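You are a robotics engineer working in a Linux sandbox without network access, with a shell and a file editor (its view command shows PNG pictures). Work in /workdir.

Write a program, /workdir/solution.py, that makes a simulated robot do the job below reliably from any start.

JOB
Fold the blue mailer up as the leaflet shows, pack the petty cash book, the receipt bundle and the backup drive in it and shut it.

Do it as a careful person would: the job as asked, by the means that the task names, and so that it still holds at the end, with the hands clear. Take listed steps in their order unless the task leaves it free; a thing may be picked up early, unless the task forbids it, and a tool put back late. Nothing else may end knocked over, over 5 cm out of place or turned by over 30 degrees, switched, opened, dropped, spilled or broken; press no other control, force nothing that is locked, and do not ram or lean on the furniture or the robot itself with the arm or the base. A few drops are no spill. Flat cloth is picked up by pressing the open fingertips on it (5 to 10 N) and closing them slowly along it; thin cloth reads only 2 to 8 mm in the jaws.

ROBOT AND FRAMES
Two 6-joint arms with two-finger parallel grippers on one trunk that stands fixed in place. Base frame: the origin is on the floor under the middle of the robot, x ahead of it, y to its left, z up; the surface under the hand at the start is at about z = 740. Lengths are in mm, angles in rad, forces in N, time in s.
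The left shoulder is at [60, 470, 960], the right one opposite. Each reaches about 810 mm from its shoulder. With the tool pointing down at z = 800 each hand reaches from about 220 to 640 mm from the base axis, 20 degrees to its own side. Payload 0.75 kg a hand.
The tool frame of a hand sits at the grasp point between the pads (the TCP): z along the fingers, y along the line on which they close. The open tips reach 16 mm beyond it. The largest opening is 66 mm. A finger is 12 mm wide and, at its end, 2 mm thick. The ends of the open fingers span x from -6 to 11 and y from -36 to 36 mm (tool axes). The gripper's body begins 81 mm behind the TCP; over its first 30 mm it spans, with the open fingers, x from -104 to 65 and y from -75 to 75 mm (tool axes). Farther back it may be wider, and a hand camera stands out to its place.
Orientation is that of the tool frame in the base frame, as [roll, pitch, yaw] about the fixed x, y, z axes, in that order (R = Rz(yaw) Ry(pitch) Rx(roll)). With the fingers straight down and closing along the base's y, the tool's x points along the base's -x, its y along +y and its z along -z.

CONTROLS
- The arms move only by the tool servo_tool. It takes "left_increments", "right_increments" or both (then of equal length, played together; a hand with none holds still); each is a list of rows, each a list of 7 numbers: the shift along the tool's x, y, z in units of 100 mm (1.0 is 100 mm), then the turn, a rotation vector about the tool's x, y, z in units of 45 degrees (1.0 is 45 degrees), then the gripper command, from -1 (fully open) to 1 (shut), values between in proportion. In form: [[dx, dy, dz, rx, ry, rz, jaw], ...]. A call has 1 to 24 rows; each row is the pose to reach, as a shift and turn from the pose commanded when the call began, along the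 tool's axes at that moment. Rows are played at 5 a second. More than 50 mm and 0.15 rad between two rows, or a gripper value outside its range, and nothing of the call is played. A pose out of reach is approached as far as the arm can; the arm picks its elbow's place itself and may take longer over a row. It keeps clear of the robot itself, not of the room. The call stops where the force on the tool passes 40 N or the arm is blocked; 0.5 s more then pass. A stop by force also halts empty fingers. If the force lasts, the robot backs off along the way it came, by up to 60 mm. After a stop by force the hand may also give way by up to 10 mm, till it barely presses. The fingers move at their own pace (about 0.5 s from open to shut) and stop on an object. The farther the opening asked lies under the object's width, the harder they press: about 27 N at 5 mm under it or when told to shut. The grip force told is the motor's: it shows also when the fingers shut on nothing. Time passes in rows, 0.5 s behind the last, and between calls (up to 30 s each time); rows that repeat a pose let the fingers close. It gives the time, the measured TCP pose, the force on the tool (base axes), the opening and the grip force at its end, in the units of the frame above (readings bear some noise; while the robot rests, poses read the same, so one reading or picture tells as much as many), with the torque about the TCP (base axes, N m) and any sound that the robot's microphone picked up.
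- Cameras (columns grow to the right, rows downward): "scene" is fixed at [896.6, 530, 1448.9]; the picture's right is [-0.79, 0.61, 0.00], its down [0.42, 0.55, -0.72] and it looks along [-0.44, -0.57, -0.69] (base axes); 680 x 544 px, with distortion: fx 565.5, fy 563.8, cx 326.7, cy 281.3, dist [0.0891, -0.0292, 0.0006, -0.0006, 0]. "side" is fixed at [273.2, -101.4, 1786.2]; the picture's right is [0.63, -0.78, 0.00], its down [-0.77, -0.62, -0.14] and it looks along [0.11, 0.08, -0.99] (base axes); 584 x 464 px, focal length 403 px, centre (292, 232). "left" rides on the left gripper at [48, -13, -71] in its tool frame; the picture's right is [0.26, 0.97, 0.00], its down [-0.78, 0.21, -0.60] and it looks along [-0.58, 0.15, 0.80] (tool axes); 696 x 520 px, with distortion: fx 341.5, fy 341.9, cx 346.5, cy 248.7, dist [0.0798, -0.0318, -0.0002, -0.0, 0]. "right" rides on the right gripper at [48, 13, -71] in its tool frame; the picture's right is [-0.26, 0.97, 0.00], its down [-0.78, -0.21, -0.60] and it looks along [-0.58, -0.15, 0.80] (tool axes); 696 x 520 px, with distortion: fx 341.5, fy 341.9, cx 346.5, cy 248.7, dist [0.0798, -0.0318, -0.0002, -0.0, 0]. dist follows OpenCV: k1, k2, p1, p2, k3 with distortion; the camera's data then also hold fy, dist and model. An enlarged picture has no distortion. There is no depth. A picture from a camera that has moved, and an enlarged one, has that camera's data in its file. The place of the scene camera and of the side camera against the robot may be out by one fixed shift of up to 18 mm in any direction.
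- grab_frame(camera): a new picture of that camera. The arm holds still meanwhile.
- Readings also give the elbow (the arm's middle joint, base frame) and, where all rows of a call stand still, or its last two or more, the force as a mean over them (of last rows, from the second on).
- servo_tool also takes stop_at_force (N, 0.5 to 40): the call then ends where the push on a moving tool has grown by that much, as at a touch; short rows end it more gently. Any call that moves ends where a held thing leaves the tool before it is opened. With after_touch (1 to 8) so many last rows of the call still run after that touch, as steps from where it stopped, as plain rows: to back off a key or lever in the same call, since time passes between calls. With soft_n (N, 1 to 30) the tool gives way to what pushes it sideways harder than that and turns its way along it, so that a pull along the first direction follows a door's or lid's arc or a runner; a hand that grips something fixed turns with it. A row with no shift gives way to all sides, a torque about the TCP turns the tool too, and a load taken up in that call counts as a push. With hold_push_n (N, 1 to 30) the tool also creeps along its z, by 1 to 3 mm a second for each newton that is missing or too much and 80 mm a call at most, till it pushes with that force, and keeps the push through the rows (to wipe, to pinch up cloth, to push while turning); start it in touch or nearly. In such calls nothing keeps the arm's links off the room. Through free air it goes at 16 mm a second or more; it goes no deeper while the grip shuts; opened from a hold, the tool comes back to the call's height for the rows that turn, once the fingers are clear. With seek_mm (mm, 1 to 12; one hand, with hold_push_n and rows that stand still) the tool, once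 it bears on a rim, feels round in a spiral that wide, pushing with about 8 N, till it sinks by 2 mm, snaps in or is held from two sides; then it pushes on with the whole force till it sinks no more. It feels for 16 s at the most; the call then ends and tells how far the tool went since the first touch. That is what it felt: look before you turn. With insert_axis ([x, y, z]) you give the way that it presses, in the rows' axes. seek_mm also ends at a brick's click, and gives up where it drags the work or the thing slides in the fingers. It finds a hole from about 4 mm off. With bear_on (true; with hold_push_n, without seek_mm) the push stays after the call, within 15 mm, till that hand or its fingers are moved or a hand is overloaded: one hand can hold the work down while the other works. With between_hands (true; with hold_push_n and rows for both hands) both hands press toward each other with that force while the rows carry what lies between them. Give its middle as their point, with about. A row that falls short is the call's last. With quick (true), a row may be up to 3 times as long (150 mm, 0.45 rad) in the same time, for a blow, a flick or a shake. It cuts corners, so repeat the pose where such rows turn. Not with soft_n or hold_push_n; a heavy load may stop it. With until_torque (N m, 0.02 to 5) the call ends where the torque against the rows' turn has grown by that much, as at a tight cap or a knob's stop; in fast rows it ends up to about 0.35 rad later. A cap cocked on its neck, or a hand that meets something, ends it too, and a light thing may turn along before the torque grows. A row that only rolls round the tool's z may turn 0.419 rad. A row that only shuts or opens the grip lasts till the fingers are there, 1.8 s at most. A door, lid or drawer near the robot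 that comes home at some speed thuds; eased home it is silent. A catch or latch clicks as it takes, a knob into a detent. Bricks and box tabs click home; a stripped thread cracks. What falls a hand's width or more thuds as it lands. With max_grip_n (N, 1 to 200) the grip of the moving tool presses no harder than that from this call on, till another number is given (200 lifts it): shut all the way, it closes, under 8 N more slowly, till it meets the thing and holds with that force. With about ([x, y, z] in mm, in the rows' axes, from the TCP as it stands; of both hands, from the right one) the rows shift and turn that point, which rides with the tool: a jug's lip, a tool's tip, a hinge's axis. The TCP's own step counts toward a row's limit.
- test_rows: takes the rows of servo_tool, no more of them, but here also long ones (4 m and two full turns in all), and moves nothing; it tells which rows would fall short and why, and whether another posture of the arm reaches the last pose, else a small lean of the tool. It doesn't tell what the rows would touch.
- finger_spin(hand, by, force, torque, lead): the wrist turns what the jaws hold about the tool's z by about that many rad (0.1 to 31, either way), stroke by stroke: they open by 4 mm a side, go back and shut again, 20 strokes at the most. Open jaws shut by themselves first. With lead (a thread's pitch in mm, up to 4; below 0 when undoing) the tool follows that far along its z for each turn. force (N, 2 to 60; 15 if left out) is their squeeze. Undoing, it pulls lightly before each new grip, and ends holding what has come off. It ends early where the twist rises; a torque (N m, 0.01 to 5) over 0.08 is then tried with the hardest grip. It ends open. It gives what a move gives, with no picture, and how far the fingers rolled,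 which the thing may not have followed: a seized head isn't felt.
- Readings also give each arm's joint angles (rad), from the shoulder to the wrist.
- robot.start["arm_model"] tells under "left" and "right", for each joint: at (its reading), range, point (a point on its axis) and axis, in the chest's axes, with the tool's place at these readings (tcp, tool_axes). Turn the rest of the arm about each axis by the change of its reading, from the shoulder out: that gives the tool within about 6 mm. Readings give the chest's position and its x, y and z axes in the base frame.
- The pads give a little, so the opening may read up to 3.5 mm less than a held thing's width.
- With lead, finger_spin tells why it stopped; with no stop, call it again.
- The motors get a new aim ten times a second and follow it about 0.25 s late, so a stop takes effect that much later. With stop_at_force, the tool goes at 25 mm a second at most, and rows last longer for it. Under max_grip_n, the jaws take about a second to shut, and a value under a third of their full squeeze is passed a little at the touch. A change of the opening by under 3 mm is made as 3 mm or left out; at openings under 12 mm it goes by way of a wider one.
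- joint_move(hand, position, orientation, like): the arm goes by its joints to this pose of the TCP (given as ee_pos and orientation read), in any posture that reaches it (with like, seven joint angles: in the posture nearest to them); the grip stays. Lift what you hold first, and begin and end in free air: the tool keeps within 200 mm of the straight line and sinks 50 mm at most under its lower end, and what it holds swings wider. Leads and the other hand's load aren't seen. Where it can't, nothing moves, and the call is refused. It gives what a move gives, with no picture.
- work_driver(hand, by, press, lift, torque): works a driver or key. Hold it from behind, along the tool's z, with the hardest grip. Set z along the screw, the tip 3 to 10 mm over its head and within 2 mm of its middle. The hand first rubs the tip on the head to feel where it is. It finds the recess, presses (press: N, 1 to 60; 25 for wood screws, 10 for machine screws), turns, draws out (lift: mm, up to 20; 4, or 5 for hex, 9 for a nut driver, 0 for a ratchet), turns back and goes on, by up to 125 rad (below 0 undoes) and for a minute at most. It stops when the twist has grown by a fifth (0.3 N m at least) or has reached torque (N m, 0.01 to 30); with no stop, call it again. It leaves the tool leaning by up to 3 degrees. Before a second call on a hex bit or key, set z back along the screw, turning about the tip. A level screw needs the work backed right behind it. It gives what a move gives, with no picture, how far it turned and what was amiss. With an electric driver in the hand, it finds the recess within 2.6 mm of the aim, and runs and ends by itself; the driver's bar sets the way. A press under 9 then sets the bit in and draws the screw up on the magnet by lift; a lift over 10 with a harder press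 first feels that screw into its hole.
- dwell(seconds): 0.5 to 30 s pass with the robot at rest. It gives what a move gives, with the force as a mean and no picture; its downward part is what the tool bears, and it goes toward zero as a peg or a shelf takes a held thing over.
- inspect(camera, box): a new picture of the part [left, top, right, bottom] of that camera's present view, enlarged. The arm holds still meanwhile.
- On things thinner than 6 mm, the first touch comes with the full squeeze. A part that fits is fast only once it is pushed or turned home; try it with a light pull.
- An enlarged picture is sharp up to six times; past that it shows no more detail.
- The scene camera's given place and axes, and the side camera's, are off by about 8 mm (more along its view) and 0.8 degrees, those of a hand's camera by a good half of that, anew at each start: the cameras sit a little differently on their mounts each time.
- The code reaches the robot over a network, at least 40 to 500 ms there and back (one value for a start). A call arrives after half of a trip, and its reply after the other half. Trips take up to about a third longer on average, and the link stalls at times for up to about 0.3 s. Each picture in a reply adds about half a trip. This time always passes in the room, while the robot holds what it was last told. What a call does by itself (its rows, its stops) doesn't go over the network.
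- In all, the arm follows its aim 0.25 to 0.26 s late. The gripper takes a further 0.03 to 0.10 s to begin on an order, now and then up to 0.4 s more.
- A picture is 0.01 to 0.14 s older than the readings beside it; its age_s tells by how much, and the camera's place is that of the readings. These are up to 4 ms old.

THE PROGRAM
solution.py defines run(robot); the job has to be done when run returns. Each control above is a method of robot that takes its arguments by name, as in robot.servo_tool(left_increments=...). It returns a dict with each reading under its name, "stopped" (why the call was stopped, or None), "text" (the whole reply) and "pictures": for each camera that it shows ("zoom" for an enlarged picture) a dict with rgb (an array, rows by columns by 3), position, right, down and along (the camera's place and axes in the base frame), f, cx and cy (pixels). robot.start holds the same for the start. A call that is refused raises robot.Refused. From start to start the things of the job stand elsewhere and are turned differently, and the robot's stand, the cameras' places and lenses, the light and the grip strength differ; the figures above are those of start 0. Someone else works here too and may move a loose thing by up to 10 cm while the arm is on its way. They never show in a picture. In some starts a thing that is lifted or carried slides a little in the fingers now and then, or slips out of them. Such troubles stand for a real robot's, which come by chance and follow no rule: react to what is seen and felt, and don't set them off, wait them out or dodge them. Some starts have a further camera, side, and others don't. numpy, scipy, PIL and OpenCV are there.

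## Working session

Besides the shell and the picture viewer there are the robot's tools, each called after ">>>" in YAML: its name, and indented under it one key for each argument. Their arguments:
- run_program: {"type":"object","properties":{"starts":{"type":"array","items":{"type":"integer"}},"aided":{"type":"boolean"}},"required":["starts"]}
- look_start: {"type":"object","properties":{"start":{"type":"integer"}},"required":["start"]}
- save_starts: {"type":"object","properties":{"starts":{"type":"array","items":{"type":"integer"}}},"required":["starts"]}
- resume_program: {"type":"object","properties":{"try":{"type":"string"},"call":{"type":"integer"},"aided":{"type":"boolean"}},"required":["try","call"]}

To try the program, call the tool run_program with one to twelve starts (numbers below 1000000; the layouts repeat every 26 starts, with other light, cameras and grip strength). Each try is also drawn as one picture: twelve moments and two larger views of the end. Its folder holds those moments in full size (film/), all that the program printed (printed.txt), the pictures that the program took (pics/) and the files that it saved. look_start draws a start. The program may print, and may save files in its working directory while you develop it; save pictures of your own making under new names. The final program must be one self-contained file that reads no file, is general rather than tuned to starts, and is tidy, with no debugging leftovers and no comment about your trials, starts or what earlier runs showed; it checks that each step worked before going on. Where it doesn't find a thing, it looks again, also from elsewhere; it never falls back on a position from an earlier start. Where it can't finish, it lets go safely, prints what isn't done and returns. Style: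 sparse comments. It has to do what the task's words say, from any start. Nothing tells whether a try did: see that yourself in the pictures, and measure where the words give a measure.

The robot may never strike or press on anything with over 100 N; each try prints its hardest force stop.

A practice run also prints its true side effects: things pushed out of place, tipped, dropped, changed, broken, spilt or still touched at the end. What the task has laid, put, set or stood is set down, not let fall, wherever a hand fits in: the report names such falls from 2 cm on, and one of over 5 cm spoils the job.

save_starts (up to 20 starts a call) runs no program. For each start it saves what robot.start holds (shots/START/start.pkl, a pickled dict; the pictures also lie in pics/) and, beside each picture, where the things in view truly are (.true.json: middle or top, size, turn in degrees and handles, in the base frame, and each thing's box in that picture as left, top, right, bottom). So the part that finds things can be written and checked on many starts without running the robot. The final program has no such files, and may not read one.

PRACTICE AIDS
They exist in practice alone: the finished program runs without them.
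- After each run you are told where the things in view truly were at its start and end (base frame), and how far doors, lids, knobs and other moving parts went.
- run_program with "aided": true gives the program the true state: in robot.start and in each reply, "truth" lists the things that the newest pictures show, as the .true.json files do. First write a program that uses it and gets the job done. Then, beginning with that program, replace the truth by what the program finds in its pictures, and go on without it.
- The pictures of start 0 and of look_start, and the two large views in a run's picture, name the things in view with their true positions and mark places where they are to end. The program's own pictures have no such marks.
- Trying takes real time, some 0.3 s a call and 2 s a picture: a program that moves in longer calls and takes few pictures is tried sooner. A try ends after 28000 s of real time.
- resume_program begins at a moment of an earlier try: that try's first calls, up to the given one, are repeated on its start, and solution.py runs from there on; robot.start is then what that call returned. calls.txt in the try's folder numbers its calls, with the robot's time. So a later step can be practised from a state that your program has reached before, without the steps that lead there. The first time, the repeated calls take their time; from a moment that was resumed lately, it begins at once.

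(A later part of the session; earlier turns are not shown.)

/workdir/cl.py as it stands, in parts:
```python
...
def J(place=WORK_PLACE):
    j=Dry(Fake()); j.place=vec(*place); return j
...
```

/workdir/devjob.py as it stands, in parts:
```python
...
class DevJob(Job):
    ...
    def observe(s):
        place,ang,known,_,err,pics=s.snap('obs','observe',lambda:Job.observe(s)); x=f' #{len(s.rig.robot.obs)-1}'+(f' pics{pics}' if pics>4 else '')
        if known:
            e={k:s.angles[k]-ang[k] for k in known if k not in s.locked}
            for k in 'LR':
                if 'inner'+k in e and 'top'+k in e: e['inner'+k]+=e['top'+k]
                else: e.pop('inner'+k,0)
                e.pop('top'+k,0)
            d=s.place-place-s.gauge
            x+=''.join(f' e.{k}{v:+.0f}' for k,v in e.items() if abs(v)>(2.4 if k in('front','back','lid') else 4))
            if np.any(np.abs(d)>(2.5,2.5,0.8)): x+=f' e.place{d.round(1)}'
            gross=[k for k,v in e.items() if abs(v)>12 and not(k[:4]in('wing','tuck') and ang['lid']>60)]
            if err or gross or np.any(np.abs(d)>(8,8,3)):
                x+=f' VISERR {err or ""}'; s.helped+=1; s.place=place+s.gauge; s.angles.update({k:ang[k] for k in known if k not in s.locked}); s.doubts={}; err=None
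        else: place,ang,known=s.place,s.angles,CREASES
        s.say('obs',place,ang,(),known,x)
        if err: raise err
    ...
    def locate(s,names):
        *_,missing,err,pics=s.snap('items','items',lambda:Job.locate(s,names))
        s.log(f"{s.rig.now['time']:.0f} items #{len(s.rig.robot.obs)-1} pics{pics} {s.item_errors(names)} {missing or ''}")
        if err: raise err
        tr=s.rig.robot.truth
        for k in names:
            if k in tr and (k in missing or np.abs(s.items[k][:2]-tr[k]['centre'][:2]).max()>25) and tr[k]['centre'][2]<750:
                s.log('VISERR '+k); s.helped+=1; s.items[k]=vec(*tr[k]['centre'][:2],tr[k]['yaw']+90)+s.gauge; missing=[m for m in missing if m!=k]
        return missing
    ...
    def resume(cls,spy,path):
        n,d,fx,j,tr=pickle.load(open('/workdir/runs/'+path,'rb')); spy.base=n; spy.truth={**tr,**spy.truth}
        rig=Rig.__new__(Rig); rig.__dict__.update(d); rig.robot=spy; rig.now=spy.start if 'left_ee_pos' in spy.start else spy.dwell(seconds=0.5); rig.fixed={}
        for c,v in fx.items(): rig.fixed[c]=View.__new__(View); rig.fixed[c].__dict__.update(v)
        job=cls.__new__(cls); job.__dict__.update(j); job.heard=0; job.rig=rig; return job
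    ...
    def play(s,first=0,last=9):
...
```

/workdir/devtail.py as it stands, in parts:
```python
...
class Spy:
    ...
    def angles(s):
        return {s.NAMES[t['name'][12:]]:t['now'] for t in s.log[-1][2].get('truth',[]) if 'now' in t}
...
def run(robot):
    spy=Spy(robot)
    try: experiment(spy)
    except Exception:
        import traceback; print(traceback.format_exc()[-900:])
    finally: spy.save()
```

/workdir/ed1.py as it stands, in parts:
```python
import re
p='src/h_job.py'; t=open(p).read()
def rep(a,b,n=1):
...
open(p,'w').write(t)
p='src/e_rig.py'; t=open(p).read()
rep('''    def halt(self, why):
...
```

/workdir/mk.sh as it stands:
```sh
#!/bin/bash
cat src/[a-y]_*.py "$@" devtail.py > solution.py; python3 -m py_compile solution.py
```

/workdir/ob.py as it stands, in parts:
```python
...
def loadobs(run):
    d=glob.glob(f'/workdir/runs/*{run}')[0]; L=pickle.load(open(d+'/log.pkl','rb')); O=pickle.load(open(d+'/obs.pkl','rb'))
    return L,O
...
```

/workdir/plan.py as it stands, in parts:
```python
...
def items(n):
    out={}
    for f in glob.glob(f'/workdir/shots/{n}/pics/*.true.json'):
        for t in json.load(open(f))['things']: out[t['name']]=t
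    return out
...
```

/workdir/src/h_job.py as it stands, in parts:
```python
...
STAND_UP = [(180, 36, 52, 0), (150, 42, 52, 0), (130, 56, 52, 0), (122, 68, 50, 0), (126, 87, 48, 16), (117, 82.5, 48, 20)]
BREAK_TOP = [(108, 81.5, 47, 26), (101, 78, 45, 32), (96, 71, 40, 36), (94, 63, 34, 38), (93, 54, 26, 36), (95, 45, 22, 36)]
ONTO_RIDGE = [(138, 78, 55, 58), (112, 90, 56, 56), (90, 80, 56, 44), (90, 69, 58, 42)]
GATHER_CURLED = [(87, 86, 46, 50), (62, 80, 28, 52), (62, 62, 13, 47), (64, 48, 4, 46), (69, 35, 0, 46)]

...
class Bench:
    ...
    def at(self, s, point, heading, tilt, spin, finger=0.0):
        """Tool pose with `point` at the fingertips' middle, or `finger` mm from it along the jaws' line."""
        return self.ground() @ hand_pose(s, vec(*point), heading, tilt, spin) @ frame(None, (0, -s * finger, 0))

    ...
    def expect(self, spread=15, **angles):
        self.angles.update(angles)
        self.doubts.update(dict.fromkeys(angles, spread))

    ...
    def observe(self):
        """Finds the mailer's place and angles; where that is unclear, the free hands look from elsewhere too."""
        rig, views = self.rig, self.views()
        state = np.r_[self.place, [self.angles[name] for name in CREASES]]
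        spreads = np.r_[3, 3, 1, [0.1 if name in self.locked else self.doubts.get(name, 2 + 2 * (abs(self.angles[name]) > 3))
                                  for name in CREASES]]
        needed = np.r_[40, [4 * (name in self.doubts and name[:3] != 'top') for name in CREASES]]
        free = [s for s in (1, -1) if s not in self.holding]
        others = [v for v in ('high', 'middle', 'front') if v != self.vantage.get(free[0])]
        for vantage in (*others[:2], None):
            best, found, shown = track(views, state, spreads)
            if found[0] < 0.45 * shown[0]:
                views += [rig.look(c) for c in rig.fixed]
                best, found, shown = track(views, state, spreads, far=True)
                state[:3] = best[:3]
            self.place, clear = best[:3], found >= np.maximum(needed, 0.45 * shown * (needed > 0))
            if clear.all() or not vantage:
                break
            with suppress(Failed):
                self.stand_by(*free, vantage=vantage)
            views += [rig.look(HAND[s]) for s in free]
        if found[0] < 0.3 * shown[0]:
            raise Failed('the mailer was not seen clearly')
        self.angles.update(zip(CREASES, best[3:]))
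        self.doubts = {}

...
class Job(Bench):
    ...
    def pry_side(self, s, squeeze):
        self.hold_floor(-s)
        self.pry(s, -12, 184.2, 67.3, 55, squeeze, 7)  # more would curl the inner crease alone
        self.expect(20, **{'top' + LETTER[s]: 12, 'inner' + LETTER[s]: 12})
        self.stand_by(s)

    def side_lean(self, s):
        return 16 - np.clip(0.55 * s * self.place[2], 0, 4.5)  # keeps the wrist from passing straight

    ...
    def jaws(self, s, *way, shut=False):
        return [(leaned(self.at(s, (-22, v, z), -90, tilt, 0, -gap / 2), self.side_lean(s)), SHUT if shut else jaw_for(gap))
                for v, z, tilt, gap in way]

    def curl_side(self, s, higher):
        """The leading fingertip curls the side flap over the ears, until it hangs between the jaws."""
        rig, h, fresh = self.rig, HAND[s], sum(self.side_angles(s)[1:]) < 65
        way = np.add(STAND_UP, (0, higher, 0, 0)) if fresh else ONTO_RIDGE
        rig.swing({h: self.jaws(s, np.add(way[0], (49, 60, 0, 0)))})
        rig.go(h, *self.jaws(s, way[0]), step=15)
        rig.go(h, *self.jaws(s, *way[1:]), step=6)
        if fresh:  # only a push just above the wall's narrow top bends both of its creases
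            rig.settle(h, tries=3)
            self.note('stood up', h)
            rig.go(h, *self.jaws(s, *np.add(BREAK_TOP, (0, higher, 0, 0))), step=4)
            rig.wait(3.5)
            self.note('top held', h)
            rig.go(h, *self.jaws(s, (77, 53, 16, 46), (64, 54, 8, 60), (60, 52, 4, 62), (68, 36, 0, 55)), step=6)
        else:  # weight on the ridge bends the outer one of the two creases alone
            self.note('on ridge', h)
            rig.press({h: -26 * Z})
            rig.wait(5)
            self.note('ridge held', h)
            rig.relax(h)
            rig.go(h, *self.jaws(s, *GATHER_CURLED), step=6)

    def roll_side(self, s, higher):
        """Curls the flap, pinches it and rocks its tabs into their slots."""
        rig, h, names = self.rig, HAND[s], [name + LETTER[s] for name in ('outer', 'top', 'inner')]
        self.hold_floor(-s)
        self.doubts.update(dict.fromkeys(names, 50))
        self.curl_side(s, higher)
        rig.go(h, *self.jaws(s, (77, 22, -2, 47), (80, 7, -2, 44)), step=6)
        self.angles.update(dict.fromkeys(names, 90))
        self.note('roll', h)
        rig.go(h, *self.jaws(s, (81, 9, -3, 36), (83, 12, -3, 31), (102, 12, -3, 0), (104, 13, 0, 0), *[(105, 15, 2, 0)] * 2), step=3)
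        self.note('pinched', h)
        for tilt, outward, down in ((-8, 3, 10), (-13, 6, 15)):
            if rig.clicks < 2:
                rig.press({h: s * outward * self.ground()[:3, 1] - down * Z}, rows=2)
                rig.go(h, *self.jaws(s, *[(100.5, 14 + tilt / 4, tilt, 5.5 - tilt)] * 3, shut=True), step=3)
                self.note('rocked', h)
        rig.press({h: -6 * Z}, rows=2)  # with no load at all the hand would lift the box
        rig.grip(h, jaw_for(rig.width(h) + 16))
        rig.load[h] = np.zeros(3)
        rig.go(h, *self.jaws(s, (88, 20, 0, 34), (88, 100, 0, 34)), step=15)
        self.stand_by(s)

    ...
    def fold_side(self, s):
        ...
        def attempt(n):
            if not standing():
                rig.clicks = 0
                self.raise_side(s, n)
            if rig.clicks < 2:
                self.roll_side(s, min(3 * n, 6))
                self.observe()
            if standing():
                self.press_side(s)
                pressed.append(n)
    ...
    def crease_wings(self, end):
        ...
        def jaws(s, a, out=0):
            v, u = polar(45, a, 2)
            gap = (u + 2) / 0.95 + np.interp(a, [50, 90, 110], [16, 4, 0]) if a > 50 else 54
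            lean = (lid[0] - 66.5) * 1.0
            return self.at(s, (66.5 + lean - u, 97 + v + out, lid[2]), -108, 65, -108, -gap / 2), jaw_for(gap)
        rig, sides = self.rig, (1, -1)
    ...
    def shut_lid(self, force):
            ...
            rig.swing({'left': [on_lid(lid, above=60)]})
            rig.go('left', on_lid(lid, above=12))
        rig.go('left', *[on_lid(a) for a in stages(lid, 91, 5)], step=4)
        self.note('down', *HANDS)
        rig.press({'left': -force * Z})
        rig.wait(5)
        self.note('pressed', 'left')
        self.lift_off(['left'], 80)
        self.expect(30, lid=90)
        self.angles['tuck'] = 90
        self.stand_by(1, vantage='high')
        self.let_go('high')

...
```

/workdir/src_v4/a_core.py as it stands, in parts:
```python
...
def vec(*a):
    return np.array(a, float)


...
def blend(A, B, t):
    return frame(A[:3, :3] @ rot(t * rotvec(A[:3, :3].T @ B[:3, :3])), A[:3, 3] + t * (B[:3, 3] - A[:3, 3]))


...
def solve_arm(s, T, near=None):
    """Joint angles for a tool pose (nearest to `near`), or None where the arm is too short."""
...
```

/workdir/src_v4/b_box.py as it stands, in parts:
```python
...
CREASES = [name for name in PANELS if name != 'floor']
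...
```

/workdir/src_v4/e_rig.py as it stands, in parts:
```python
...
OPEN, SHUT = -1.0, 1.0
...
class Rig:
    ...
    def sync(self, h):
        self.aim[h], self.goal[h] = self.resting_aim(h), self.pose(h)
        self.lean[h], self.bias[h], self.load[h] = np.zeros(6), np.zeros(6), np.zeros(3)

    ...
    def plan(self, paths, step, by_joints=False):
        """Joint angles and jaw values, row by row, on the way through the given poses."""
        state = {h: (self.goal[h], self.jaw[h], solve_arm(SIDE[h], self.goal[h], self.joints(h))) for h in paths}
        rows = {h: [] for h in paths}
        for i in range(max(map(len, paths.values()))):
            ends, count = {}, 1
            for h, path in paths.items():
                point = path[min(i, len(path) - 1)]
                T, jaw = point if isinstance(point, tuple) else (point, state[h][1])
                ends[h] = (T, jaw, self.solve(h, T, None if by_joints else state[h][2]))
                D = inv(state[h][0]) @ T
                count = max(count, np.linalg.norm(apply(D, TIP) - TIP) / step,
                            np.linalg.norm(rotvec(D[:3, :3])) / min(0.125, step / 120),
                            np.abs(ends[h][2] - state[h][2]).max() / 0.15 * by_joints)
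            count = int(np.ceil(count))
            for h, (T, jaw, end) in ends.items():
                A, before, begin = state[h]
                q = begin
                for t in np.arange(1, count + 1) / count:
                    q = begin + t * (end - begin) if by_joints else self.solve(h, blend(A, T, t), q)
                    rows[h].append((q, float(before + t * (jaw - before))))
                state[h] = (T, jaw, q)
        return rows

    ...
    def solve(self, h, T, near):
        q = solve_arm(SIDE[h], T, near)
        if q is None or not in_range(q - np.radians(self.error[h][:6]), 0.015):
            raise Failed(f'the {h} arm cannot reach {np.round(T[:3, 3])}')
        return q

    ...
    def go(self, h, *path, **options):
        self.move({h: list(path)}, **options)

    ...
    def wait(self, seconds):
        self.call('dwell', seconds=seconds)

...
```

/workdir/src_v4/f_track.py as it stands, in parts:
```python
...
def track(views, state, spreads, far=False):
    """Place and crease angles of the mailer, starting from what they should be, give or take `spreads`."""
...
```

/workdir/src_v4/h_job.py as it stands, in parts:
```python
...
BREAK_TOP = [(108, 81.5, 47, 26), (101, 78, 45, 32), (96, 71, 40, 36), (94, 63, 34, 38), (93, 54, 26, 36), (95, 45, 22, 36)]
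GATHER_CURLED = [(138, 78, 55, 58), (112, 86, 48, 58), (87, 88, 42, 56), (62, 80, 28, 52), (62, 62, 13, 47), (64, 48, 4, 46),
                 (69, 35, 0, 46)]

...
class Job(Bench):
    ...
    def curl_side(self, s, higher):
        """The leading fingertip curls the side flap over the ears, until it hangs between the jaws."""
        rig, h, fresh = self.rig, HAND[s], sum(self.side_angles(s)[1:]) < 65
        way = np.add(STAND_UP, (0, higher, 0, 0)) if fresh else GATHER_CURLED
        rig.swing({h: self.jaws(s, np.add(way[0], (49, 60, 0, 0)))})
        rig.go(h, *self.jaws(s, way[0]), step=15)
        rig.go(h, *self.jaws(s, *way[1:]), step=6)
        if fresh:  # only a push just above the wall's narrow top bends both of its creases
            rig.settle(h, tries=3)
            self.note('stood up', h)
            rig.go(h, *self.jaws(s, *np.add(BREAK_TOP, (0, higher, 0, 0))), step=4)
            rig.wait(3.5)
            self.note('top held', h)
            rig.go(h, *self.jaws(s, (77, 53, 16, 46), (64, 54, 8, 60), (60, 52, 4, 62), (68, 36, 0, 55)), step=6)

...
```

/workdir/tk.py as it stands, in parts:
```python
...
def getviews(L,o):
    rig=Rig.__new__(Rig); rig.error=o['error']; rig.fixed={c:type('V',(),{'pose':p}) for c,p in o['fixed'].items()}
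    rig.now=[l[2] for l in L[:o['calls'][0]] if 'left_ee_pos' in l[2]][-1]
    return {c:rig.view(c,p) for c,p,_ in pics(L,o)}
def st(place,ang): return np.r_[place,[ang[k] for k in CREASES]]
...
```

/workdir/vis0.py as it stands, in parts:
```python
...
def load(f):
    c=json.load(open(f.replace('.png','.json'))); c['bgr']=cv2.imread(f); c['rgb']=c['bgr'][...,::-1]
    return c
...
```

```bash
cd /workdir; python3 - <<'E'
p='src/h_job.py'; t=open(p).read()
t=t.replace('''ONTO_RIDGE = [(138, 78, 55, 58), (112, 90, 56, 56), (90, 80, 56, 44), (90, 69, 58, 42)]
GATHER_CURLED = [(87, 86, 46, 50), (62, 80, 28, 52), (62, 62, 13, 47), (64, 48, 4, 46), (69, 35, 0, 46)]''','''GATHER_CURLED = [(138, 78, 55, 58), (112, 86, 48, 58), (87, 88, 42, 56), (62, 80, 28, 52), (62, 62, 13, 47), (64, 48, 4, 46),
                 (69, 35, 0, 46)]''')
t=t.replace("if fresh else ONTO_RIDGE","if fresh else GATHER_CURLED")
a=t.index("        else:  # weight on the ridge"); b=t.index("    def roll_side")
t=t[:a]+"\n"+t[b:]
t=t.replace("""            rig.go(h, *self.jaws(s, *np.add(BREAK_TOP, (0, higher, 0, 0))), step=4)
            rig.wait(3.5)
""","""            for pose in self.jaws(s, *np.add(BREAK_TOP, (0, higher, 0, 0))):
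                rig.go(h, pose, step=4)
            rig.wait(3)
""")
t=t.replace("55, squeeze, 7)  # more would curl the inner crease alone","55, squeeze, 6)  # an inner crease bent further would later give way alone")
t=t.replace("self.roll_side(s, min(3 * n, 6))","self.roll_side(s, 2.5 * min(n, 2))")
open(p,'w').write(t)
E
cat > c11.py <<'E'
from cl import *
j=J()
for s,place in ((1,(405,0,0)),(1,(387,12,3.5)),(1,(392,8,1.6)),(1,(385,20,6)),(-1,(385,-20,-6)),(1,(420,-20,-6))):
    j.place=vec(*place); print(s,place,j.side_lean(s))
    for way in (GATHER_CURLED,STAND_UP+BREAK_TOP+[(77, 53, 16, 46), (64, 54, 8, 60)]):
        P=[T for T,_ in j.jaws(s,np.add(way[0],(49,60,0,0)),*way)]; q=None; out=[]
        for A,B in zip(P,P[1:]):
            for t in np.linspace(0,1,12): q=solve_arm(s,blend(A,B,t),q)
            out.append(np.degrees(q[3:]).round().astype(int))
        print('  ',*out)
E
python3 c11.py
```

```text
1 (405, 0, 0) 16.0
   [-124   43   80] [-120   30   71] [-108   19   56] [-25  14 -28] [  9  31 -61] [ 16  41 -66] [ 19  44 -67]
   [-122   42   83] [-125   39   81] [-125   36   77] [-122   31   72] [-115   28   66] [-117   28   67] [-117   26   66] [-116   24   64] [-107   18   55] [-84  12  33] [-29  12 -22] [-11  14 -39] [  5  24 -56] [ 14  35 -64]
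1 (387, 12, 3.5) 14.075
   [-131   44   85] [-128   30   76] [-118   19   62] [-23  13 -34] [  9  30 -66] [ 15  41 -70] [ 17  44 -71]
   [-129   44   88] [-132   41   85] [-132   37   81] [-130   32   76] [-123   28   71] [-126   28   72] [-126   26   71] [-125   24   70] [-117   17   62] [-95  11  39] [-28  10 -27] [ -9  13 -46] [  6  23 -62] [ 13  35 -68]
1 (392, 8, 1.6) 15.12
   [-128   44   83] [-124   30   74] [-114   19   61] [-25  13 -31] [ 10  30 -64] [ 16  41 -68] [ 18  44 -70]
   [-126   44   86] [-129   40   84] [-129   37   80] [-126   32   75] [-120   29   69] [-122   28   71] [-122   27   70] [-121   24   68] [-114   18   60] [-92  11  39] [-30  10 -23] [-10  13 -42] [  6  23 -60] [ 14  35 -66]
1 (385, 20, 6) 12.7
   [-133   45   86] [-130   30   77] [-121   19   63] [-23  13 -37] [  9  31 -67] [ 14  42 -71] [ 16  45 -72]
   [-132   45   89] [-135   41   86] [-135   38   82] [-132   32   77] [-126   28   71] [-128   28   73] [-128   26   72] [-127   24   71] [-120   17   63] [-97  10  40] [-28  10 -30] [ -9  13 -48] [  6  23 -64] [ 12  36 -70]
-1 (385, -20, -6) 12.7
   [133  45 -86] [130  30 -77] [121  19 -63] [23 13 37] [-9 31 67] [-14  42  71] [-16  45  72]
   [132  45 -89] [135  41 -86] [135  38 -82] [132  32 -77] [126  28 -71] [128  28 -73] [128  26 -72] [127  24 -71] [120  17 -63] [ 97  10 -40] [28 10 30] [ 9 13 48] [-6 23 64] [-12  36  70]
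1 (420, -20, -6) 16.0
   [-109   43   69] [-101   32   58] [-87  24  41] [-30  21 -17] [  4  34 -48] [ 13  43 -56] [ 16  46 -58]
   [-106   42   71] [-109   39   69] [-108   37   65] [-104   33   59] [-97  32  53] [-99  31  54] [-98  29  53] [-96  27  50] [-85  22  39] [-66  19  21] [-33  18 -12] [-19  20 -24] [ -2  28 -42] [  9  38 -52]
```

```bash
cd /workdir; python3 - <<'E'
p='src/e_rig.py'; t=open(p).read()
t=t.replace("ends[h] = (T, jaw, self.solve(h, T, None if by_joints else state[h][2]))","ends[h] = (T, jaw, self.solve(h, T, None) if by_joints else state[h][2])")
t=t.replace("np.abs(ends[h][2] - state[h][2]).max() / 0.15 * by_joints)","np.abs(ends[h][2] - state[h][2]).max() / 0.15)")
open(p,'w').write(t)
p='src/h_job.py'; t=open(p).read()
t=t.replace("for tilt, outward, down in ((-8, 3, 10), (-13, 6, 15)):","for tilt, outward, down in ((-8, 3, 10), (-13, 6, 15), (-13, 9, 23)):")
open(p,'w').write(t)
E
cat > e25.py <<'E'
def experiment(robot):
    job=DevJob.resume(robot,'064_start68/ck_priedL.pkl'); job.limit=3000; robot.base=503
    rig=job.rig; rig.sync('left'); rig.adrift.add('left'); rig.jaw['left']=OPEN; job.angles.update(outerL=0,topL=0,innerL=0); job.place=vec(395,8,.8)+job.gauge; rig.clicks=0
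    job.observe(); job.pry_side(1,3.5); job.observe(); job.play(4,9)
E
./mk.sh devjob.py e25.py
cat > tk6.py <<'E'
from tk import *
from multiprocessing import Pool
def one(run):
    L,O=loadobs(run); out=[]; rng=np.random.default_rng(int(run[9:]))
    try: n8=pickle.load(open(f'runs/{run}/ck_8.pkl','rb'))[0]
    except Exception: return []
    idx=[i for i,o in enumerate(O) if o['kind']=='observe' and o['calls'][0]>n8][1:]
    for i in idx:
        o=O[i]; V=getviews(L,o)
        if len(o['fixed'])>1 and rng.random()<0.2: V.pop('side')
        V=list(V.values()); res=[]
        for lid,tuck,sl,stk in ((90,90,30,4),(55,90,30,4),(55,75,30,20),(30,60,30,20)):
            state=st(*o['believed']); state[5:7]=lid,tuck
            spreads=np.r_[3,3,1,[0.1 if n in o['locked'] else 4 if abs(state[3+k])>3 else 2 for k,n in enumerate(CREASES)]]; spreads[5:7]=sl,stk
            b,f,s=track(V,state,spreads); res.append(f'{b[5]:.0f}/{b[6]:.0f}({f[0]/s[0]:.2f})')
        out.append((run,i,len(V),f"true {o['angles']['lid']:.0f}/{o['angles']['tuck']:.0f}",*res))
    return out
if __name__=='__main__':
    runs=[os.path.basename(d) for d in sorted(glob.glob('runs/064*'))]
    for R in Pool(1).imap(one,runs):
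        for r in R: print(*r,flush=True)
E
nohup python3 tk6.py > tmp/tk6.txt 2>&1 &
```

```text
(no output)
```

>>> resume_program:
  try: "064_start68"
  call: 503
  aided: true

```text
start 68: the program ran to its end; ended at 1351 s after 290 calls; force stops 0; side effects: none; picture: runs/068_start68/film.png
truly, at the start (base frame, mm): blue mailer middle [310.0, -78.0, 741.0], turned -74.0 degrees; petty cash book middle [659.0, -300.0, 748.0], turned 110.0 degrees; blue mailer inside top [313.0, -77.0, 743.0], turned -74.0 degrees; receipt bundle middle [484.0, -442.0, 748.0], turned -7.0 degrees; backup drive middle [675.0, 164.0, 748.0], turned 21.0 degrees; blue mailer right inner wall middle [368.0, -288.0, 741.0], turned to 0.0 degrees (shut 90.0, open 0.0); blue mailer right wall top middle [358.0, -252.0, 741.0], turned to 0.0 degrees (shut 90.0, open 0.0); blue mailer left outer wall middle [271.0, 60.0, 741.0], turned to 0.0 degrees (shut 90.0, open 0.0); blue mailer left wall top middle [261.0, 96.0, 741.0], turned to 0.0 degrees (shut 90.0, open 0.0); blue mailer right outer wall middle [348.0, -216.0, 741.0], turned to 0.0 degrees (shut 90.0, open 0.0); blue mailer left inner wall middle [251.0, 132.0, 741.0], turned to 0.0 degrees (shut 90.0, open 0.0); blue mailer left back ear middle [370.0, 79.0, 741.0], turned to 0.0 degrees (shut 90.0, open 0.0); blue mailer right back ear middle [442.0, -181.0, 741.0], turned to 0.0 degrees (shut 90.0, open 0.0); blue mailer left front ear middle [177.0, 25.0, 741.0], turned to -0.0 degrees (shut 90.0, open 0.0); blue mailer right front ear middle [250.0, -235.0, 741.0], turned to -0.0 degrees (shut 90.0, open 0.0); blue mailer back wall middle [407.0, -51.0, 741.0], turned to -0.0 degrees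 (shut 90.0, open 0.0)
truly, at the end (base frame, mm): blue mailer middle [393.0, 6.0, 741.0], turned -88.0 degrees; petty cash book middle [384.0, 0.0, 751.0], turned -178.0 degrees; receipt bundle middle [383.0, -8.0, 766.0], turned 2.0 degrees; backup drive middle [377.0, 8.0, 781.0], turned 3.0 degrees; blue mailer left wall top middle [389.0, 111.0, 810.0], turned to 93.6 degrees (shut 90.0, open 0.0); blue mailer right wall top middle [396.0, -99.0, 810.0], turned to 93.7 degrees (shut 90.0, open 0.0); blue mailer left front ear middle [352.0, 110.0, 775.0], turned to 89.6 degrees (shut 90.0, open 0.0); blue mailer right front ear middle [360.0, -100.0, 775.0], turned to 89.6 degrees (shut 90.0, open 0.0); blue mailer left lid wing middle [390.0, 102.0, 782.0], turned to 93.2 degrees (shut 90.0, open 0.0); blue mailer right lid wing middle [396.0, -89.0, 782.0], turned to 92.7 degrees (shut 90.0, open 0.0); blue mailer left outer wall middle [389.0, 115.0, 776.0], turned to 89.6 degrees (shut 90.0, open 0.0); blue mailer right outer wall middle [396.0, -102.0, 776.0], turned to 89.6 degrees (shut 90.0, open 0.0); blue mailer left inner wall middle [389.0, 108.0, 776.0], turned to 85.8 degrees (shut 90.0, open 0.0); blue mailer right inner wall middle [396.0, -95.0, 776.0], turned to 85.7 degrees (shut 90.0, open 0.0); blue mailer left back ear middle [425.0, 113.0, 774.0], turned to 89.6 degrees (shut 90.0, open 0.0); blue mailer lid middle [393.0, 6.0, 808.0], turned to 91.1 degrees (shut 90.0, open 0.0)
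truly, parts that move: blue mailer right inner wall turns from 90 (shut) to 0 (open) degrees: 0 at the start, 0 to 85.8 on the way, 85.7 at the end; blue mailer right wall top turns from 90 (shut) to 0 (open) degrees: 0 at the start, 0 to 93.8 on the way, 93.7 at the end; blue mailer left outer wall turns from 90 (shut) to 0 (open) degrees: 0 at the start, 0 to 90.4 on the way, 89.6 at the end; blue mailer left wall top turns from 90 (shut) to 0 (open) degrees: 0 at the start, -0.5 to 98.3 on the way, 93.6 at the end; blue mailer right outer wall turns from 90 (shut) to 0 (open) degrees: 0 at the start, 0 to 90.2 on the way, 89.6 at the end; blue mailer left inner wall turns from 90 (shut) to 0 (open) degrees: 0 at the start, -0.3 to 109.7 on the way, 85.8 at the end; blue mailer left back ear turns from 90 (shut) to 0 (open) degrees: 0 at the start, 0 to 90.1 on the way, 89.6 at the end; blue mailer right back ear turns from 90 (shut) to 0 (open) degrees: 0 at the start, 0 to 89.8 on the way, 89.6 at the end
DONE t=1349 helped 1
```

```bash
cd /workdir; cut -c1-190 runs/068_start68/trace.txt; cat tmp/tk6.txt
```

```text
895 obs [395 8 0.8] topL=0 innerL=34 #0 e.innerL-34 e.lid-3 VISERR 
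917   squeezed [395 8 0.6] innerL=-0 |l p[-10 230   4] m[2 5 0] F[-3 10 16] w43 #1
925   pried [395 7 0.6] topL=16 innerL=48 |l p[-10 197  65] m[2 1 5] F[-2  5  0] w37 #2
937 obs [395 7 0.6] innerL=23 #3
== 4 rolling the left side in
> rolling a side wall in 0
> raising an outer wall 78
MARK priedL call 532
952   caught [395 7 0.6] outerL=4 topL=7 innerL=31 |l p[-22 209  32] m[ 0 -1  1] F[-2  1  3] w2 #4
963   outer held [393 8 1.3] outerL=80 topL=4 innerL=20 |l p[-25 114 109] m[-3  1 -4] F[-5  7 -4] w2 |r p[-13 -54   3] m[-3 -2  2] F[ 3  1 22] w0 #5
973 obs [394 8 1.0] outerL=43 innerL=25 #6
MARK raisedL call 554
997   stood up [394 8 0.8] earBL=89 outerL=86 |l p[-24 124  75] m[-2  0  0] F[-1  1 -3] w20 #7
1011   top held [394 8 0.8] outerL=89 topL=98 innerL=50 |l p[-20 107  44] m[ 2 -5  6] F[-2  2  5] w37 #8
1018   roll [394 8 0.8] innerL=60 |l p[-23  98  11] m[-1 -4  3] F[ 1 -2  4] w44 #9
1022   pinched [394 7 0.8] topL=70 innerL=110 |l p[-22 105  12] m[ 0  0 -3] F[  7 -10  -3] w8 #10
1028   rocked [392 8 1.3] topL=80 innerL=100 |l p[-25 107  12] m[-3  0 -1] F[-7  7 13] w10 ~heard: click, click #11
1038 obs [392 8 1.3]  #12 e.innerL+8 e.earFL+6
1060   pressed [392 8 1.3] back=89 topL=94 innerL=86 |l p[ 0 95 77] m[ 0 -2  1] F[ 4 -4 21] w66 #13
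1066 obs [392 8 1.3]  #14 e.innerL+6 e.earFL+5
MARK 4 call 611
== 5 packing the petty cash book
> packing the petty cash book 0
1097   gripped [392 9 1.2]  |r p[  36 -481    4] m[-3 -1  0] F[-2  0  3] w55 #15
    took p[ 441 -475  197]e[-7  2  1] z774 t0
1110   set [393 8 1.3]  |r p[ -8 -10   7] m[1 2 2] F[0 1 4] w55 #16
1118 obs [392 8 1.1]  #17
MARK 5 call 641
== 6 packing the receipt bundle
> packing the receipt bundle 0
1132   gripped [392 9 1.1] lid=-1 |r p[-110 -482    1] m[-3  0 -3] F[ 2 -2  5] w55 #18
    took r[ 294 -480   72]e[-2  2  0] z775 t0
1143   set [392 8 1.1]  |r p[ -9 -13  25] m[ 0 -1  6] F[-4 -6 10] w55 #19
1152 obs [392 8 1.1]  #20
MARK 6 call 667
== 7 packing the backup drive
> packing the backup drive 0
1165   gripped [392 8 1.1]  |l p[ 55 408   2] m[-1  1 -2] F[ 3 -1 11] w54 #21
    took b[438 412 122]e[-2  5  0] z773 t1
1175   set [392 8 1.1]  |l p[-10   9  39] m[-1 -3  4] F[-6  6  4] w54 #22
1182 obs [392 8 1.1]  #23
MARK 7 call 692
== 8 folding the wings
> turning the wings 0
1191   wings [392 8 1.3]  |l p[ 85 135 153] m[ 0  0 -2] F[-3  2  3] w2 |r p[  69 -138  156] m[ 0 -1  1] F[-7 -4  1] w2 #24
1204   wings held [391 8 1.9] wingL=91 wingR=93 |l p[ 31  97 154] m[ 0  1 -3] F[-3  6 -1] w2 |r p[ 30 -95 158] m[0 1 1] F[-4 -6  2] w2 #25
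1214 obs [391 8 1.9] wingL=52 wingR=53 #26
MARK wings0 call 709
> folding the wings 157
1231   wings pinched [392 7 2.7] wingL=157 wingR=157 |l p[ 63  53 148] m[ 1  1 -1] F[-5  3  2] w22 |r p[ 62 -53 147] m[ 1  0 -2] F[-3 -2  2] w22 #27
1241 obs [392 6 2.1] wingL=93 wingR=93 #28
MARK 8 call 721
== 9 shutting the lid
> folding the tuck flap 100
1254 obs [392 6 2.1]  #29
1262   tuck gripped [392 6 2.1]  |l p[ 68  50 241] m[ 0  0 -5] F[0 2 4] w2 #30
1275   tuck held [392 6 2.0] lid=2 tuck=98 |l p[ 27  51 194] m[2 1 1] F[-4  6  4] w2 |r p[   4 -106   75] m[ 4 -2 -1] F[ 1 -2 16] w66 #31
1284 obs [392 6 2.0] tuck=56 #32
MARK tuck call 749
> shutting the lid 12
1299 obs [392 6 2.0]  #33
1315   tuck over [393 6 2.0] lid=56 tuck=106 |l p[-30   3 114] m[-3 -3  1] F[-4 -1  8] w50 |r p[   1 -104   77] m[1 1 1] F[ 0  1 15] w66 #34
1320   tuck in [393 6 2.0] lid=71 |l p[-34   2  87] m[-3 -3  2] F[-2  0  6] w58 |r p[   1 -104   77] m[1 1 1] F[ 0  0 15] w66 #35
1328   down [393 6 1.8] lid=90 tuck=89 |l p[-64   4  71] m[ 2 -1  2] F[2 0 3] w65 |r p[   1 -104   77] m[1 1 1] F[ 0  1 14] w66 #36
1336   pressed [393 6 1.8]  |l p[-65   5  69] m[2 0 0] F[ 4 -4 17] w65 #37
1349 obs [393 6 1.9]  #38
MARK 9 call 793
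DONE t=1349 helped 1
064_start45 100 4 true -1/58 -1/59(0.71) 1/58(0.72) 2/58(0.71) 2/58(0.71)
064_start45 105 4 true 91/86 91/86(0.74) 93/84(0.71) 96/82(0.68) 95/83(0.70)
064_start56 96 4 true -0/59 94/84(0.53) 95/82(0.50) 4/58(0.66) 3/58(0.66)
064_start56 101 3 true 91/87 91/87(0.59) 93/84(0.61) 95/83(0.55) 94/84(0.61)
064_start66 95 4 true 0/58 1/57(0.68) 2/57(0.70) 3/56(0.69) 2/57(0.70)
064_start66 100 4 true 91/88 91/88(0.71) 91/88(0.67) 90/88(0.67) 90/88(0.66)
064_start70 92 3 true 1/56 91/90(0.56) 3/55(0.65) 3/56(0.65) 3/56(0.65)
064_start70 97 3 true 88/87 88/87(0.67) 92/85(0.67) 88/88(0.67) 92/106(0.71)
064_start71 96 4 true -0/59 94/84(0.64) 2/57(0.67) 2/57(0.67) 2/57(0.66)
064_start71 101 4 true 91/86 91/86(0.67) 94/84(0.66) 94/84(0.68) 95/83(0.68)
064_start80 93 3 true 1/53 4/50(0.64) 4/51(0.64) 5/50(0.63) 4/50(0.64)
064_start80 98 3 true 56/42 56/43(0.72) 56/43(0.74) 56/43(0.74) 57/42(0.73)
064_start80 99 3 true 56/42 56/43(0.74) 56/43(0.74) 56/43(0.75) 56/43(0.73)
064_start80 104 3 true 56/46 56/46(0.72) 56/47(0.71) 56/47(0.71) 56/47(0.73)
064_start80 105 3 true 56/46 57/46(0.72) 56/46(0.72) 56/46(0.72) 57/46(0.72)
064_start80 110 3 true 90/85 90/85(0.69) 91/84(0.70) 91/84(0.69) 91/84(0.71)
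064_start81 106 4 true 1/52 3/52(0.68) 5/50(0.67) 5/51(0.67) 5/50(0.67)
064_start81 111 4 true 56/42 56/42(0.73) 57/42(0.72) 57/42(0.72) 58/41(0.71)
064_start81 112 4 true 56/42 56/42(0.75) 56/42(0.75) 56/42(0.76) 56/42(0.75)
064_start81 117 4 true 57/42 57/42(0.73) 56/42(0.76) 56/42(0.77) 56/42(0.76)
064_start81 118 4 true 56/42 56/42(0.76) 56/42(0.77) 56/42(0.76) 56/42(0.78)
064_start81 123 4 true 56/41 56/40(0.78) 56/40(0.79) 56/40(0.77) 57/40(0.76)
064_start81 124 4 true 56/41 56/40(0.78) 56/40(0.77) 56/40(0.77) 57/40(0.78)
064_start81 129 3 true 56/41 56/41(0.77) 56/41(0.78) 56/40(0.77) 56/41(0.77)
064_start82 93 4 true 1/57 0/60(0.64) 3/58(0.64) 3/58(0.64) 2/59(0.64)
064_start82 97 4 true 94/60 93/90(0.15) 92/90(0.16) 32/-3(0.22) 33/-5(0.20)
064_start86 93 3 true 0/58 92/90(0.61) 2/56(0.64) 3/56(0.65) 2/56(0.62)
064_start86 98 3 true 91/85 91/85(0.60) 94/84(0.58) 94/83(0.59) 94/83(0.61)
064_start89 88 4 true 0/58 92/85(0.67) 95/83(0.66) 5/55(0.72) 4/55(0.73)
064_start89 93 4 true 91/86 90/86(0.72) 93/84(0.70) 95/83(0.68) 94/83(0.70)
064_start91 102 3 true 1/57 91/87(0.41) 4/53(0.61) 3/52(0.57) 3/52(0.58)
064_start91 107 3 true 90/87 90/87(0.70) 90/87(0.70) 90/86(0.70) 90/86(0.67)
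```

```bash
cd /workdir; python3 - <<'E'
p='src/h_job.py'; t=open(p).read()
t=t.replace("""        self.expect(30, lid=90)
        self.angles['tuck'] = 90
""","""        self.expect(30, lid=55, tuck=75)  # taken for sprung open, until the pictures show it shut
""")
t=t.replace("[4 * (name in self.doubts and name[:3] != 'top') for name in CREASES]","[4 * (name in self.doubts and name not in ('topL', 'topR', 'tuck')) for name in CREASES]")
t=t.replace("""            lean = (lid[0] - 66.5) * 1.0
            return self.at(s, (66.5 + lean - u, 97 + v + out, lid[2])""","""            return self.at(s, (lid[0] - u, 97 + v + out, lid[2])""")
open(p,'w').write(t)
p='devjob.py'; t=open(p).read()
t=t.replace("s.helped+=1; s.place=place+s.gauge; s.angles.update({k:ang[k] for k in known if k not in s.locked}); s.doubts={}; err=None","s.helped+=1")
t=t.replace("s.helped+=1; s.items[k]=vec(*tr[k]['centre'][:2],tr[k]['yaw']+90)+s.gauge; missing=[m for m in missing if m!=k]","s.helped+=1")
open(p,'w').write(t)
E
grep -n "helped+=" devjob.py | cut -c1-150; ./mk.sh devjob.py e21.py; python3 dry.py 11 9 | tail
```

```text
53:                x+=f' VISERR {err or ""}'; s.helped+=1
69:                s.log('VISERR '+k); s.helped+=1
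979 lift_off:197 shut_lid:822 l.cam-tuck=3
981 lift_off:198 shut_lid:822 l.cam-tuck=7
1017 shut_lid:817 see_to:154 l.cam-tuck=3
1018 shut_lid:819 see_to:154 l.cam-tuck=3
1024 lift_off:197 shut_lid:822 l.cam-tuck=3
1026 lift_off:198 shut_lid:822 l.cam-tuck=7
1062 shut_lid:817 see_to:154 l.cam-tuck=3
1063 shut_lid:819 see_to:154 l.cam-tuck=3
1070 lift_off:197 shut_lid:822 l.cam-tuck=3
1071 lift_off:198 shut_lid:822 l.cam-tuck=7
Traceback (most recent call last):
  File "/workdir/dry.py", line 95, in <module>
    step()
    ~~~~^^
  File "/workdir/src/h_job.py", line 830, in close
    self.see_to('shutting the lid', lambda: self.lid_angle() > 86, self.shut_lid, (12, 16, 20, 20))
    ~~~~~~~~~~~^^^^^^^^^^^^^^^^^^^^^^^^^^^^^^^^^^^^^^^^^^^^^^^^^^^^^^^^^^^^^^^^^^^^^^^^^^^^^^^^^^^^
  File "/workdir/src/h_job.py", line 160, in see_to
    raise Failed(f'{what} did not succeed')
dev.Failed: shutting the lid did not succeed
```

>>> run_program:
  starts: [81,82,66,93,94,95,96,97,104,106,112,115]
  aided: true

```text
start 81: the program ran to its end; ended at 1155 s after 861 calls; force stops 0; side effects: none; picture: runs/069_start81/film.png
truly, at the start (base frame, mm): blue mailer middle [312.0, -55.0, 741.0], turned -57.0 degrees; petty cash book middle [624.0, -259.0, 748.0], turned 1.0 degrees; blue mailer inside top [315.0, -53.0, 743.0], turned -57.0 degrees; receipt bundle middle [436.0, -342.0, 748.0], turned -82.0 degrees; backup drive middle [634.0, 209.0, 748.0], turned 163.0 degrees; blue mailer left back ear middle [323.0, 112.0, 741.0], turned to 0.0 degrees (shut 90.0, open 0.0); blue mailer right inner wall middle [429.0, -239.0, 741.0], turned to 0.0 degrees (shut 90.0, open 0.0); blue mailer back wall middle [397.0, -1.0, 741.0], turned to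 -0.0 degrees (shut 90.0, open 0.0); blue mailer left outer wall middle [235.0, 65.0, 741.0], turned to 0.0 degrees (shut 90.0, open 0.0); blue mailer left lid wing middle [415.0, 157.0, 741.0], turned to 0.0 degrees (shut 90.0, open 0.0); blue mailer right wall top middle [409.0, -208.0, 741.0], turned to 0.0 degrees (shut 90.0, open 0.0); blue mailer left wall top middle [214.0, 97.0, 741.0], turned to 0.0 degrees (shut 90.0, open 0.0); blue mailer lid middle [481.0, 52.0, 741.0], turned to 0.0 degrees (shut 90.0, open 0.0); blue mailer left inner wall middle [194.0, 128.0, 741.0], turned to 0.0 degrees (shut 90.0, open 0.0); signing cloth middle [604.0, -495.0, 759.0], its own corners [[501.0, -445.0, 747.0], [564.0, -514.0, 741.0], [695.0, -542.0, 748.0], [670.0, -401.0, 743.0]], 26% lying open; blue mailer right outer wall middle [389.0, -176.0, 741.0], turned to 0.0 degrees (shut 90.0, open 0.0)
truly, at the end (base frame, mm): blue mailer middle [389.0, -1.0, 741.0], turned -91.0 degrees; petty cash book middle [380.0, -11.0, 751.0], turned 1.0 degrees; blue mailer inside top [393.0, -1.0, 743.0], turned -91.0 degrees; receipt bundle middle [379.0, -14.0, 766.0], turned 0.0 degrees; backup drive middle [378.0, 11.0, 781.0], turned 179.0 degrees; blue mailer left wall top middle [391.0, 105.0, 810.0], turned to 93.2 degrees (shut 90.0, open 0.0); blue mailer right wall top middle [388.0, -106.0, 810.0], turned to 93.5 degrees (shut 90.0, open 0.0); blue mailer left front ear middle [354.0, 105.0, 775.0], turned to 89.6 degrees (shut 90.0, open 0.0); blue mailer right front ear middle [351.0, -105.0, 775.0], turned to 89.6 degrees (shut 90.0, open 0.0); blue mailer left lid wing middle [391.0, 96.0, 782.0], turned to 91.0 degrees (shut 90.0, open 0.0); blue mailer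 left outer wall middle [391.0, 108.0, 776.0], turned to 89.6 degrees (shut 90.0, open 0.0); blue mailer right lid wing middle [388.0, -96.0, 782.0], turned to 93.1 degrees (shut 90.0, open 0.0); blue mailer right outer wall middle [388.0, -109.0, 776.0], turned to 89.6 degrees (shut 90.0, open 0.0); blue mailer left inner wall middle [391.0, 101.0, 776.0], turned to 86.2 degrees (shut 90.0, open 0.0); blue mailer right inner wall middle [388.0, -102.0, 776.0], turned to 85.9 degrees (shut 90.0, open 0.0); blue mailer left back ear middle [427.0, 104.0, 774.0], turned to 89.6 degrees (shut 90.0, open 0.0)
truly, parts that move: blue mailer left back ear turns from 90 (shut) to 0 (open) degrees: 0 at the start, -30 to 147.8 on the way, 89.6 at the end; blue mailer right inner wall turns from 90 (shut) to 0 (open) degrees: 0 at the start, 0 to 111.8 on the way, 85.9 at the end; blue mailer back wall turns from 90 (shut) to 0 (open) degrees: -0 at the start, -0 to 148.8 on the way, 91 at the end; blue mailer left outer wall turns from 90 (shut) to 0 (open) degrees: 0 at the start, -0.3 to 90.4 on the way, 89.6 at the end; blue mailer left lid wing turns from 90 (shut) to 0 (open) degrees: 0 at the start, -18.1 to 155.6 on the way, 91 at the end; blue mailer right wall top turns from 90 (shut) to 0 (open) degrees: 0 at the start, 0 to 99.2 on the way, 93.5 at the end; blue mailer left wall top turns from 90 (shut) to 0 (open) degrees: 0 at the start, 0 to 100.2 on the way, 93.2 at the end; blue mailer lid turns from 90 (shut) to 0 (open) degrees: 0 at the start, -2.1 to 91.1 on the way, 91.1 at the end
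DONE t=1155 helped 0

start 82: the program ran to its end; ended at 1097 s after 842 calls; force stops 0; side effects: none; picture: runs/069_start82/film.png
truly, at the start (base frame, mm): blue mailer middle [277.0, 47.0, 741.0], turned -112.0 degrees; petty cash book middle [635.0, -229.0, 748.0], turned -174.0 degrees; blue mailer inside top [280.0, 45.0, 743.0], turned -112.0 degrees; receipt bundle middle [464.0, -291.0, 748.0], turned -89.0 degrees; backup drive middle [544.0, 246.0, 748.0], turned -127.0 degrees; blue mailer left outer wall middle [330.0, 180.0, 741.0], turned to 0.0 degrees (shut 90.0, open 0.0); blue mailer left back ear middle [420.0, 135.0, 741.0], turned to 0.0 degrees (shut 90.0, open 0.0); blue mailer back wall middle [370.0, 9.0, 741.0], turned to -0.0 degrees (shut 90.0, open 0.0); blue mailer left wall top middle [344.0, 215.0, 741.0], turned to 0.0 degrees (shut 90.0, open 0.0); blue mailer left inner wall middle [358.0, 249.0, 741.0], turned to 0.0 degrees (shut 90.0, open 0.0); blue mailer left front ear middle [235.0, 210.0, 741.0], turned to -0.0 degrees (shut 90.0, open 0.0); blue mailer front wall middle [183.0, 85.0, 741.0], turned to 0.0 degrees (shut 90.0, open 0.0); blue mailer left lid wing middle [510.0, 85.0, 741.0], turned to 0.0 degrees (shut 90.0, open 0.0); blue mailer lid middle [462.0, -28.0, 741.0], turned to 0.0 degrees (shut 90.0, open 0.0); blue mailer right back ear middle [318.0, -116.0, 741.0], turned to 0.0 degrees (shut 90.0, open 0.0); blue mailer right outer wall middle [223.0, -86.0, 741.0], turned to 0.0 degrees (shut 90.0, open 0.0)
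truly, at the end (base frame, mm): blue mailer middle [405.0, 10.0, 741.0], turned -91.0 degrees; petty cash book middle [396.0, 1.0, 751.0], turned 179.0 degrees; blue mailer inside top [409.0, 10.0, 743.0], turned -91.0 degrees; receipt bundle middle [396.0, 0.0, 766.0], turned -1.0 degrees; backup drive middle [396.0, 25.0, 781.0], turned 180.0 degrees; blue mailer right wall top middle [403.0, -95.0, 810.0], turned to 93.2 degrees (shut 90.0, open 0.0); blue mailer left wall top middle [408.0, 115.0, 810.0], turned to 93.6 degrees (shut 90.0, open 0.0); blue mailer right front ear middle [366.0, -94.0, 775.0], turned to 89.6 degrees (shut 90.0, open 0.0); blue mailer left front ear middle [371.0, 116.0, 775.0], turned to 89.6 degrees (shut 90.0, open 0.0); blue mailer right lid wing middle [403.0, -86.0, 782.0], turned to 92.7 degrees (shut 90.0, open 0.0); blue mailer right outer wall middle [403.0, -98.0, 776.0], turned to 89.6 degrees (shut 90.0, open 0.0); blue mailer left lid wing middle [408.0, 107.0, 782.0], turned to 89.2 degrees (shut 90.0, open 0.0); blue mailer left outer wall middle [408.0, 119.0, 776.0], turned to 89.6 degrees (shut 90.0, open 0.0); blue mailer right inner wall middle [403.0, -91.0, 776.0], turned to 86.2 degrees (shut 90.0, open 0.0); blue mailer left inner wall middle [408.0, 111.0, 776.0], turned to 85.8 degrees (shut 90.0, open 0.0); blue mailer right back ear middle [439.0, -96.0, 774.0], turned to 89.6 degrees (shut 90.0, open 0.0)
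truly, parts that move: blue mailer left outer wall turns from 90 (shut) to 0 (open) degrees: 0 at the start, -0.4 to 90.4 on the way, 89.6 at the end; blue mailer left back ear turns from 90 (shut) to 0 (open) degrees: 0 at the start, -28 to 147.4 on the way, 89.6 at the end; blue mailer back wall turns from 90 (shut) to 0 (open) degrees: -0 at the start, -0 to 148.3 on the way, 91.1 at the end; blue mailer left wall top turns from 90 (shut) to 0 (open) degrees: 0 at the start, 0 to 100.2 on the way, 93.6 at the end; blue mailer left inner wall turns from 90 (shut) to 0 (open) degrees: 0 at the start, 0 to 109.2 on the way, 85.8 at the end; blue mailer left front ear turns from 90 (shut) to 0 (open) degrees: -0 at the start, -44.4 to 144.1 on the way, 89.6 at the end; blue mailer front wall turns from 90 (shut) to 0 (open) degrees: 0 at the start, 0 to 151.1 on the way, 89.3 at the end; blue mailer left lid wing turns from 90 (shut) to 0 (open) degrees: 0 at the start, -22.6 to 158.2 on the way, 89.2 at the end
DONE t=1096 helped 0

start 66: the program ran to its end; ended at 1688 s after 952 calls; force stops 0; side effects: none; picture: runs/069_start66/film.png
truly, at the start (base frame, mm): blue mailer middle [278.0, -8.0, 741.0], turned -72.0 degrees; petty cash book middle [569.0, -243.0, 748.0], turned 73.0 degrees; blue mailer inside top [282.0, -7.0, 743.0], turned -72.0 degrees; receipt bundle middle [438.0, -347.0, 748.0], turned -8.0 degrees; backup drive middle [656.0, 234.0, 748.0], turned -32.0 degrees; blue mailer back wall middle [374.0, 23.0, 741.0], turned to -0.0 degrees (shut 90.0, open 0.0); blue mailer left back ear middle [332.0, 151.0, 741.0], turned to 0.0 degrees (shut 90.0, open 0.0); blue mailer left outer wall middle [234.0, 128.0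, 741.0], turned to 0.0 degrees (shut 90.0, open 0.0); blue mailer left lid wing middle [432.0, 170.0, 741.0], turned to 0.0 degrees (shut 90.0, open 0.0); blue mailer lid middle [469.0, 53.0, 741.0], turned to 0.0 degrees (shut 90.0, open 0.0); blue mailer left wall top middle [223.0, 164.0, 741.0], turned to 0.0 degrees (shut 90.0, open 0.0); blue mailer left inner wall middle [211.0, 199.0, 741.0], turned to 0.0 degrees (shut 90.0, open 0.0); blue mailer front wall middle [182.0, -39.0, 741.0], turned to 0.0 degrees (shut 90.0, open 0.0); blue mailer left front ear middle [142.0, 90.0, 741.0], turned to -0.0 degrees (shut 90.0, open 0.0); blue mailer right back ear middle [414.0, -106.0, 741.0], turned to 0.0 degrees (shut 90.0, open 0.0); blue mailer tuck flap middle [560.0, 82.0, 741.0], turned to -0.0 degrees (shut 90.0, open 0.0)
truly, at the end (base frame, mm): blue mailer middle [424.0, 3.0, 741.0], turned -94.0 degrees; petty cash book middle [413.0, -11.0, 751.0], turned -3.0 degrees; blue mailer inside top [428.0, 3.0, 743.0], turned -94.0 degrees; receipt bundle middle [412.0, -11.0, 766.0], turned -5.0 degrees; backup drive middle [411.0, 10.0, 781.0], turned -4.0 degrees; blue mailer tuck flap middle [350.0, 8.0, 874.0], turned to 46.1 degrees (shut 90.0, open 0.0); blue mailer left lid wing middle [426.0, 100.0, 825.0], turned to 91.4 degrees (shut 90.0, open 0.0); blue mailer right lid wing middle [413.0, -92.0, 825.0], turned to 92.3 degrees (shut 90.0, open 0.0); blue mailer left wall top middle [431.0, 108.0, 810.0], turned to 92.2 degrees (shut 90.0, open 0.0); blue mailer right wall top middle [417.0, -102.0, 810.0], turned to 93.5 degrees (shut 90.0, open 0.0); blue mailer right front ear middle [381.0, -99.0, 774.0], turned to 89.6 degrees (shut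 90.0, open 0.0); blue mailer left outer wall middle [431.0, 111.0, 776.0], turned to 89.6 degrees (shut 90.0, open 0.0); blue mailer lid middle [434.0, 2.0, 846.0], turned to 56.0 degrees (shut 90.0, open 0.0); blue mailer left inner wall middle [430.0, 104.0, 776.0], turned to 87.2 degrees (shut 90.0, open 0.0); blue mailer right outer wall middle [416.0, -105.0, 776.0], turned to 89.6 degrees (shut 90.0, open 0.0); blue mailer right inner wall middle [417.0, -98.0, 776.0], turned to 85.9 degrees (shut 90.0, open 0.0)
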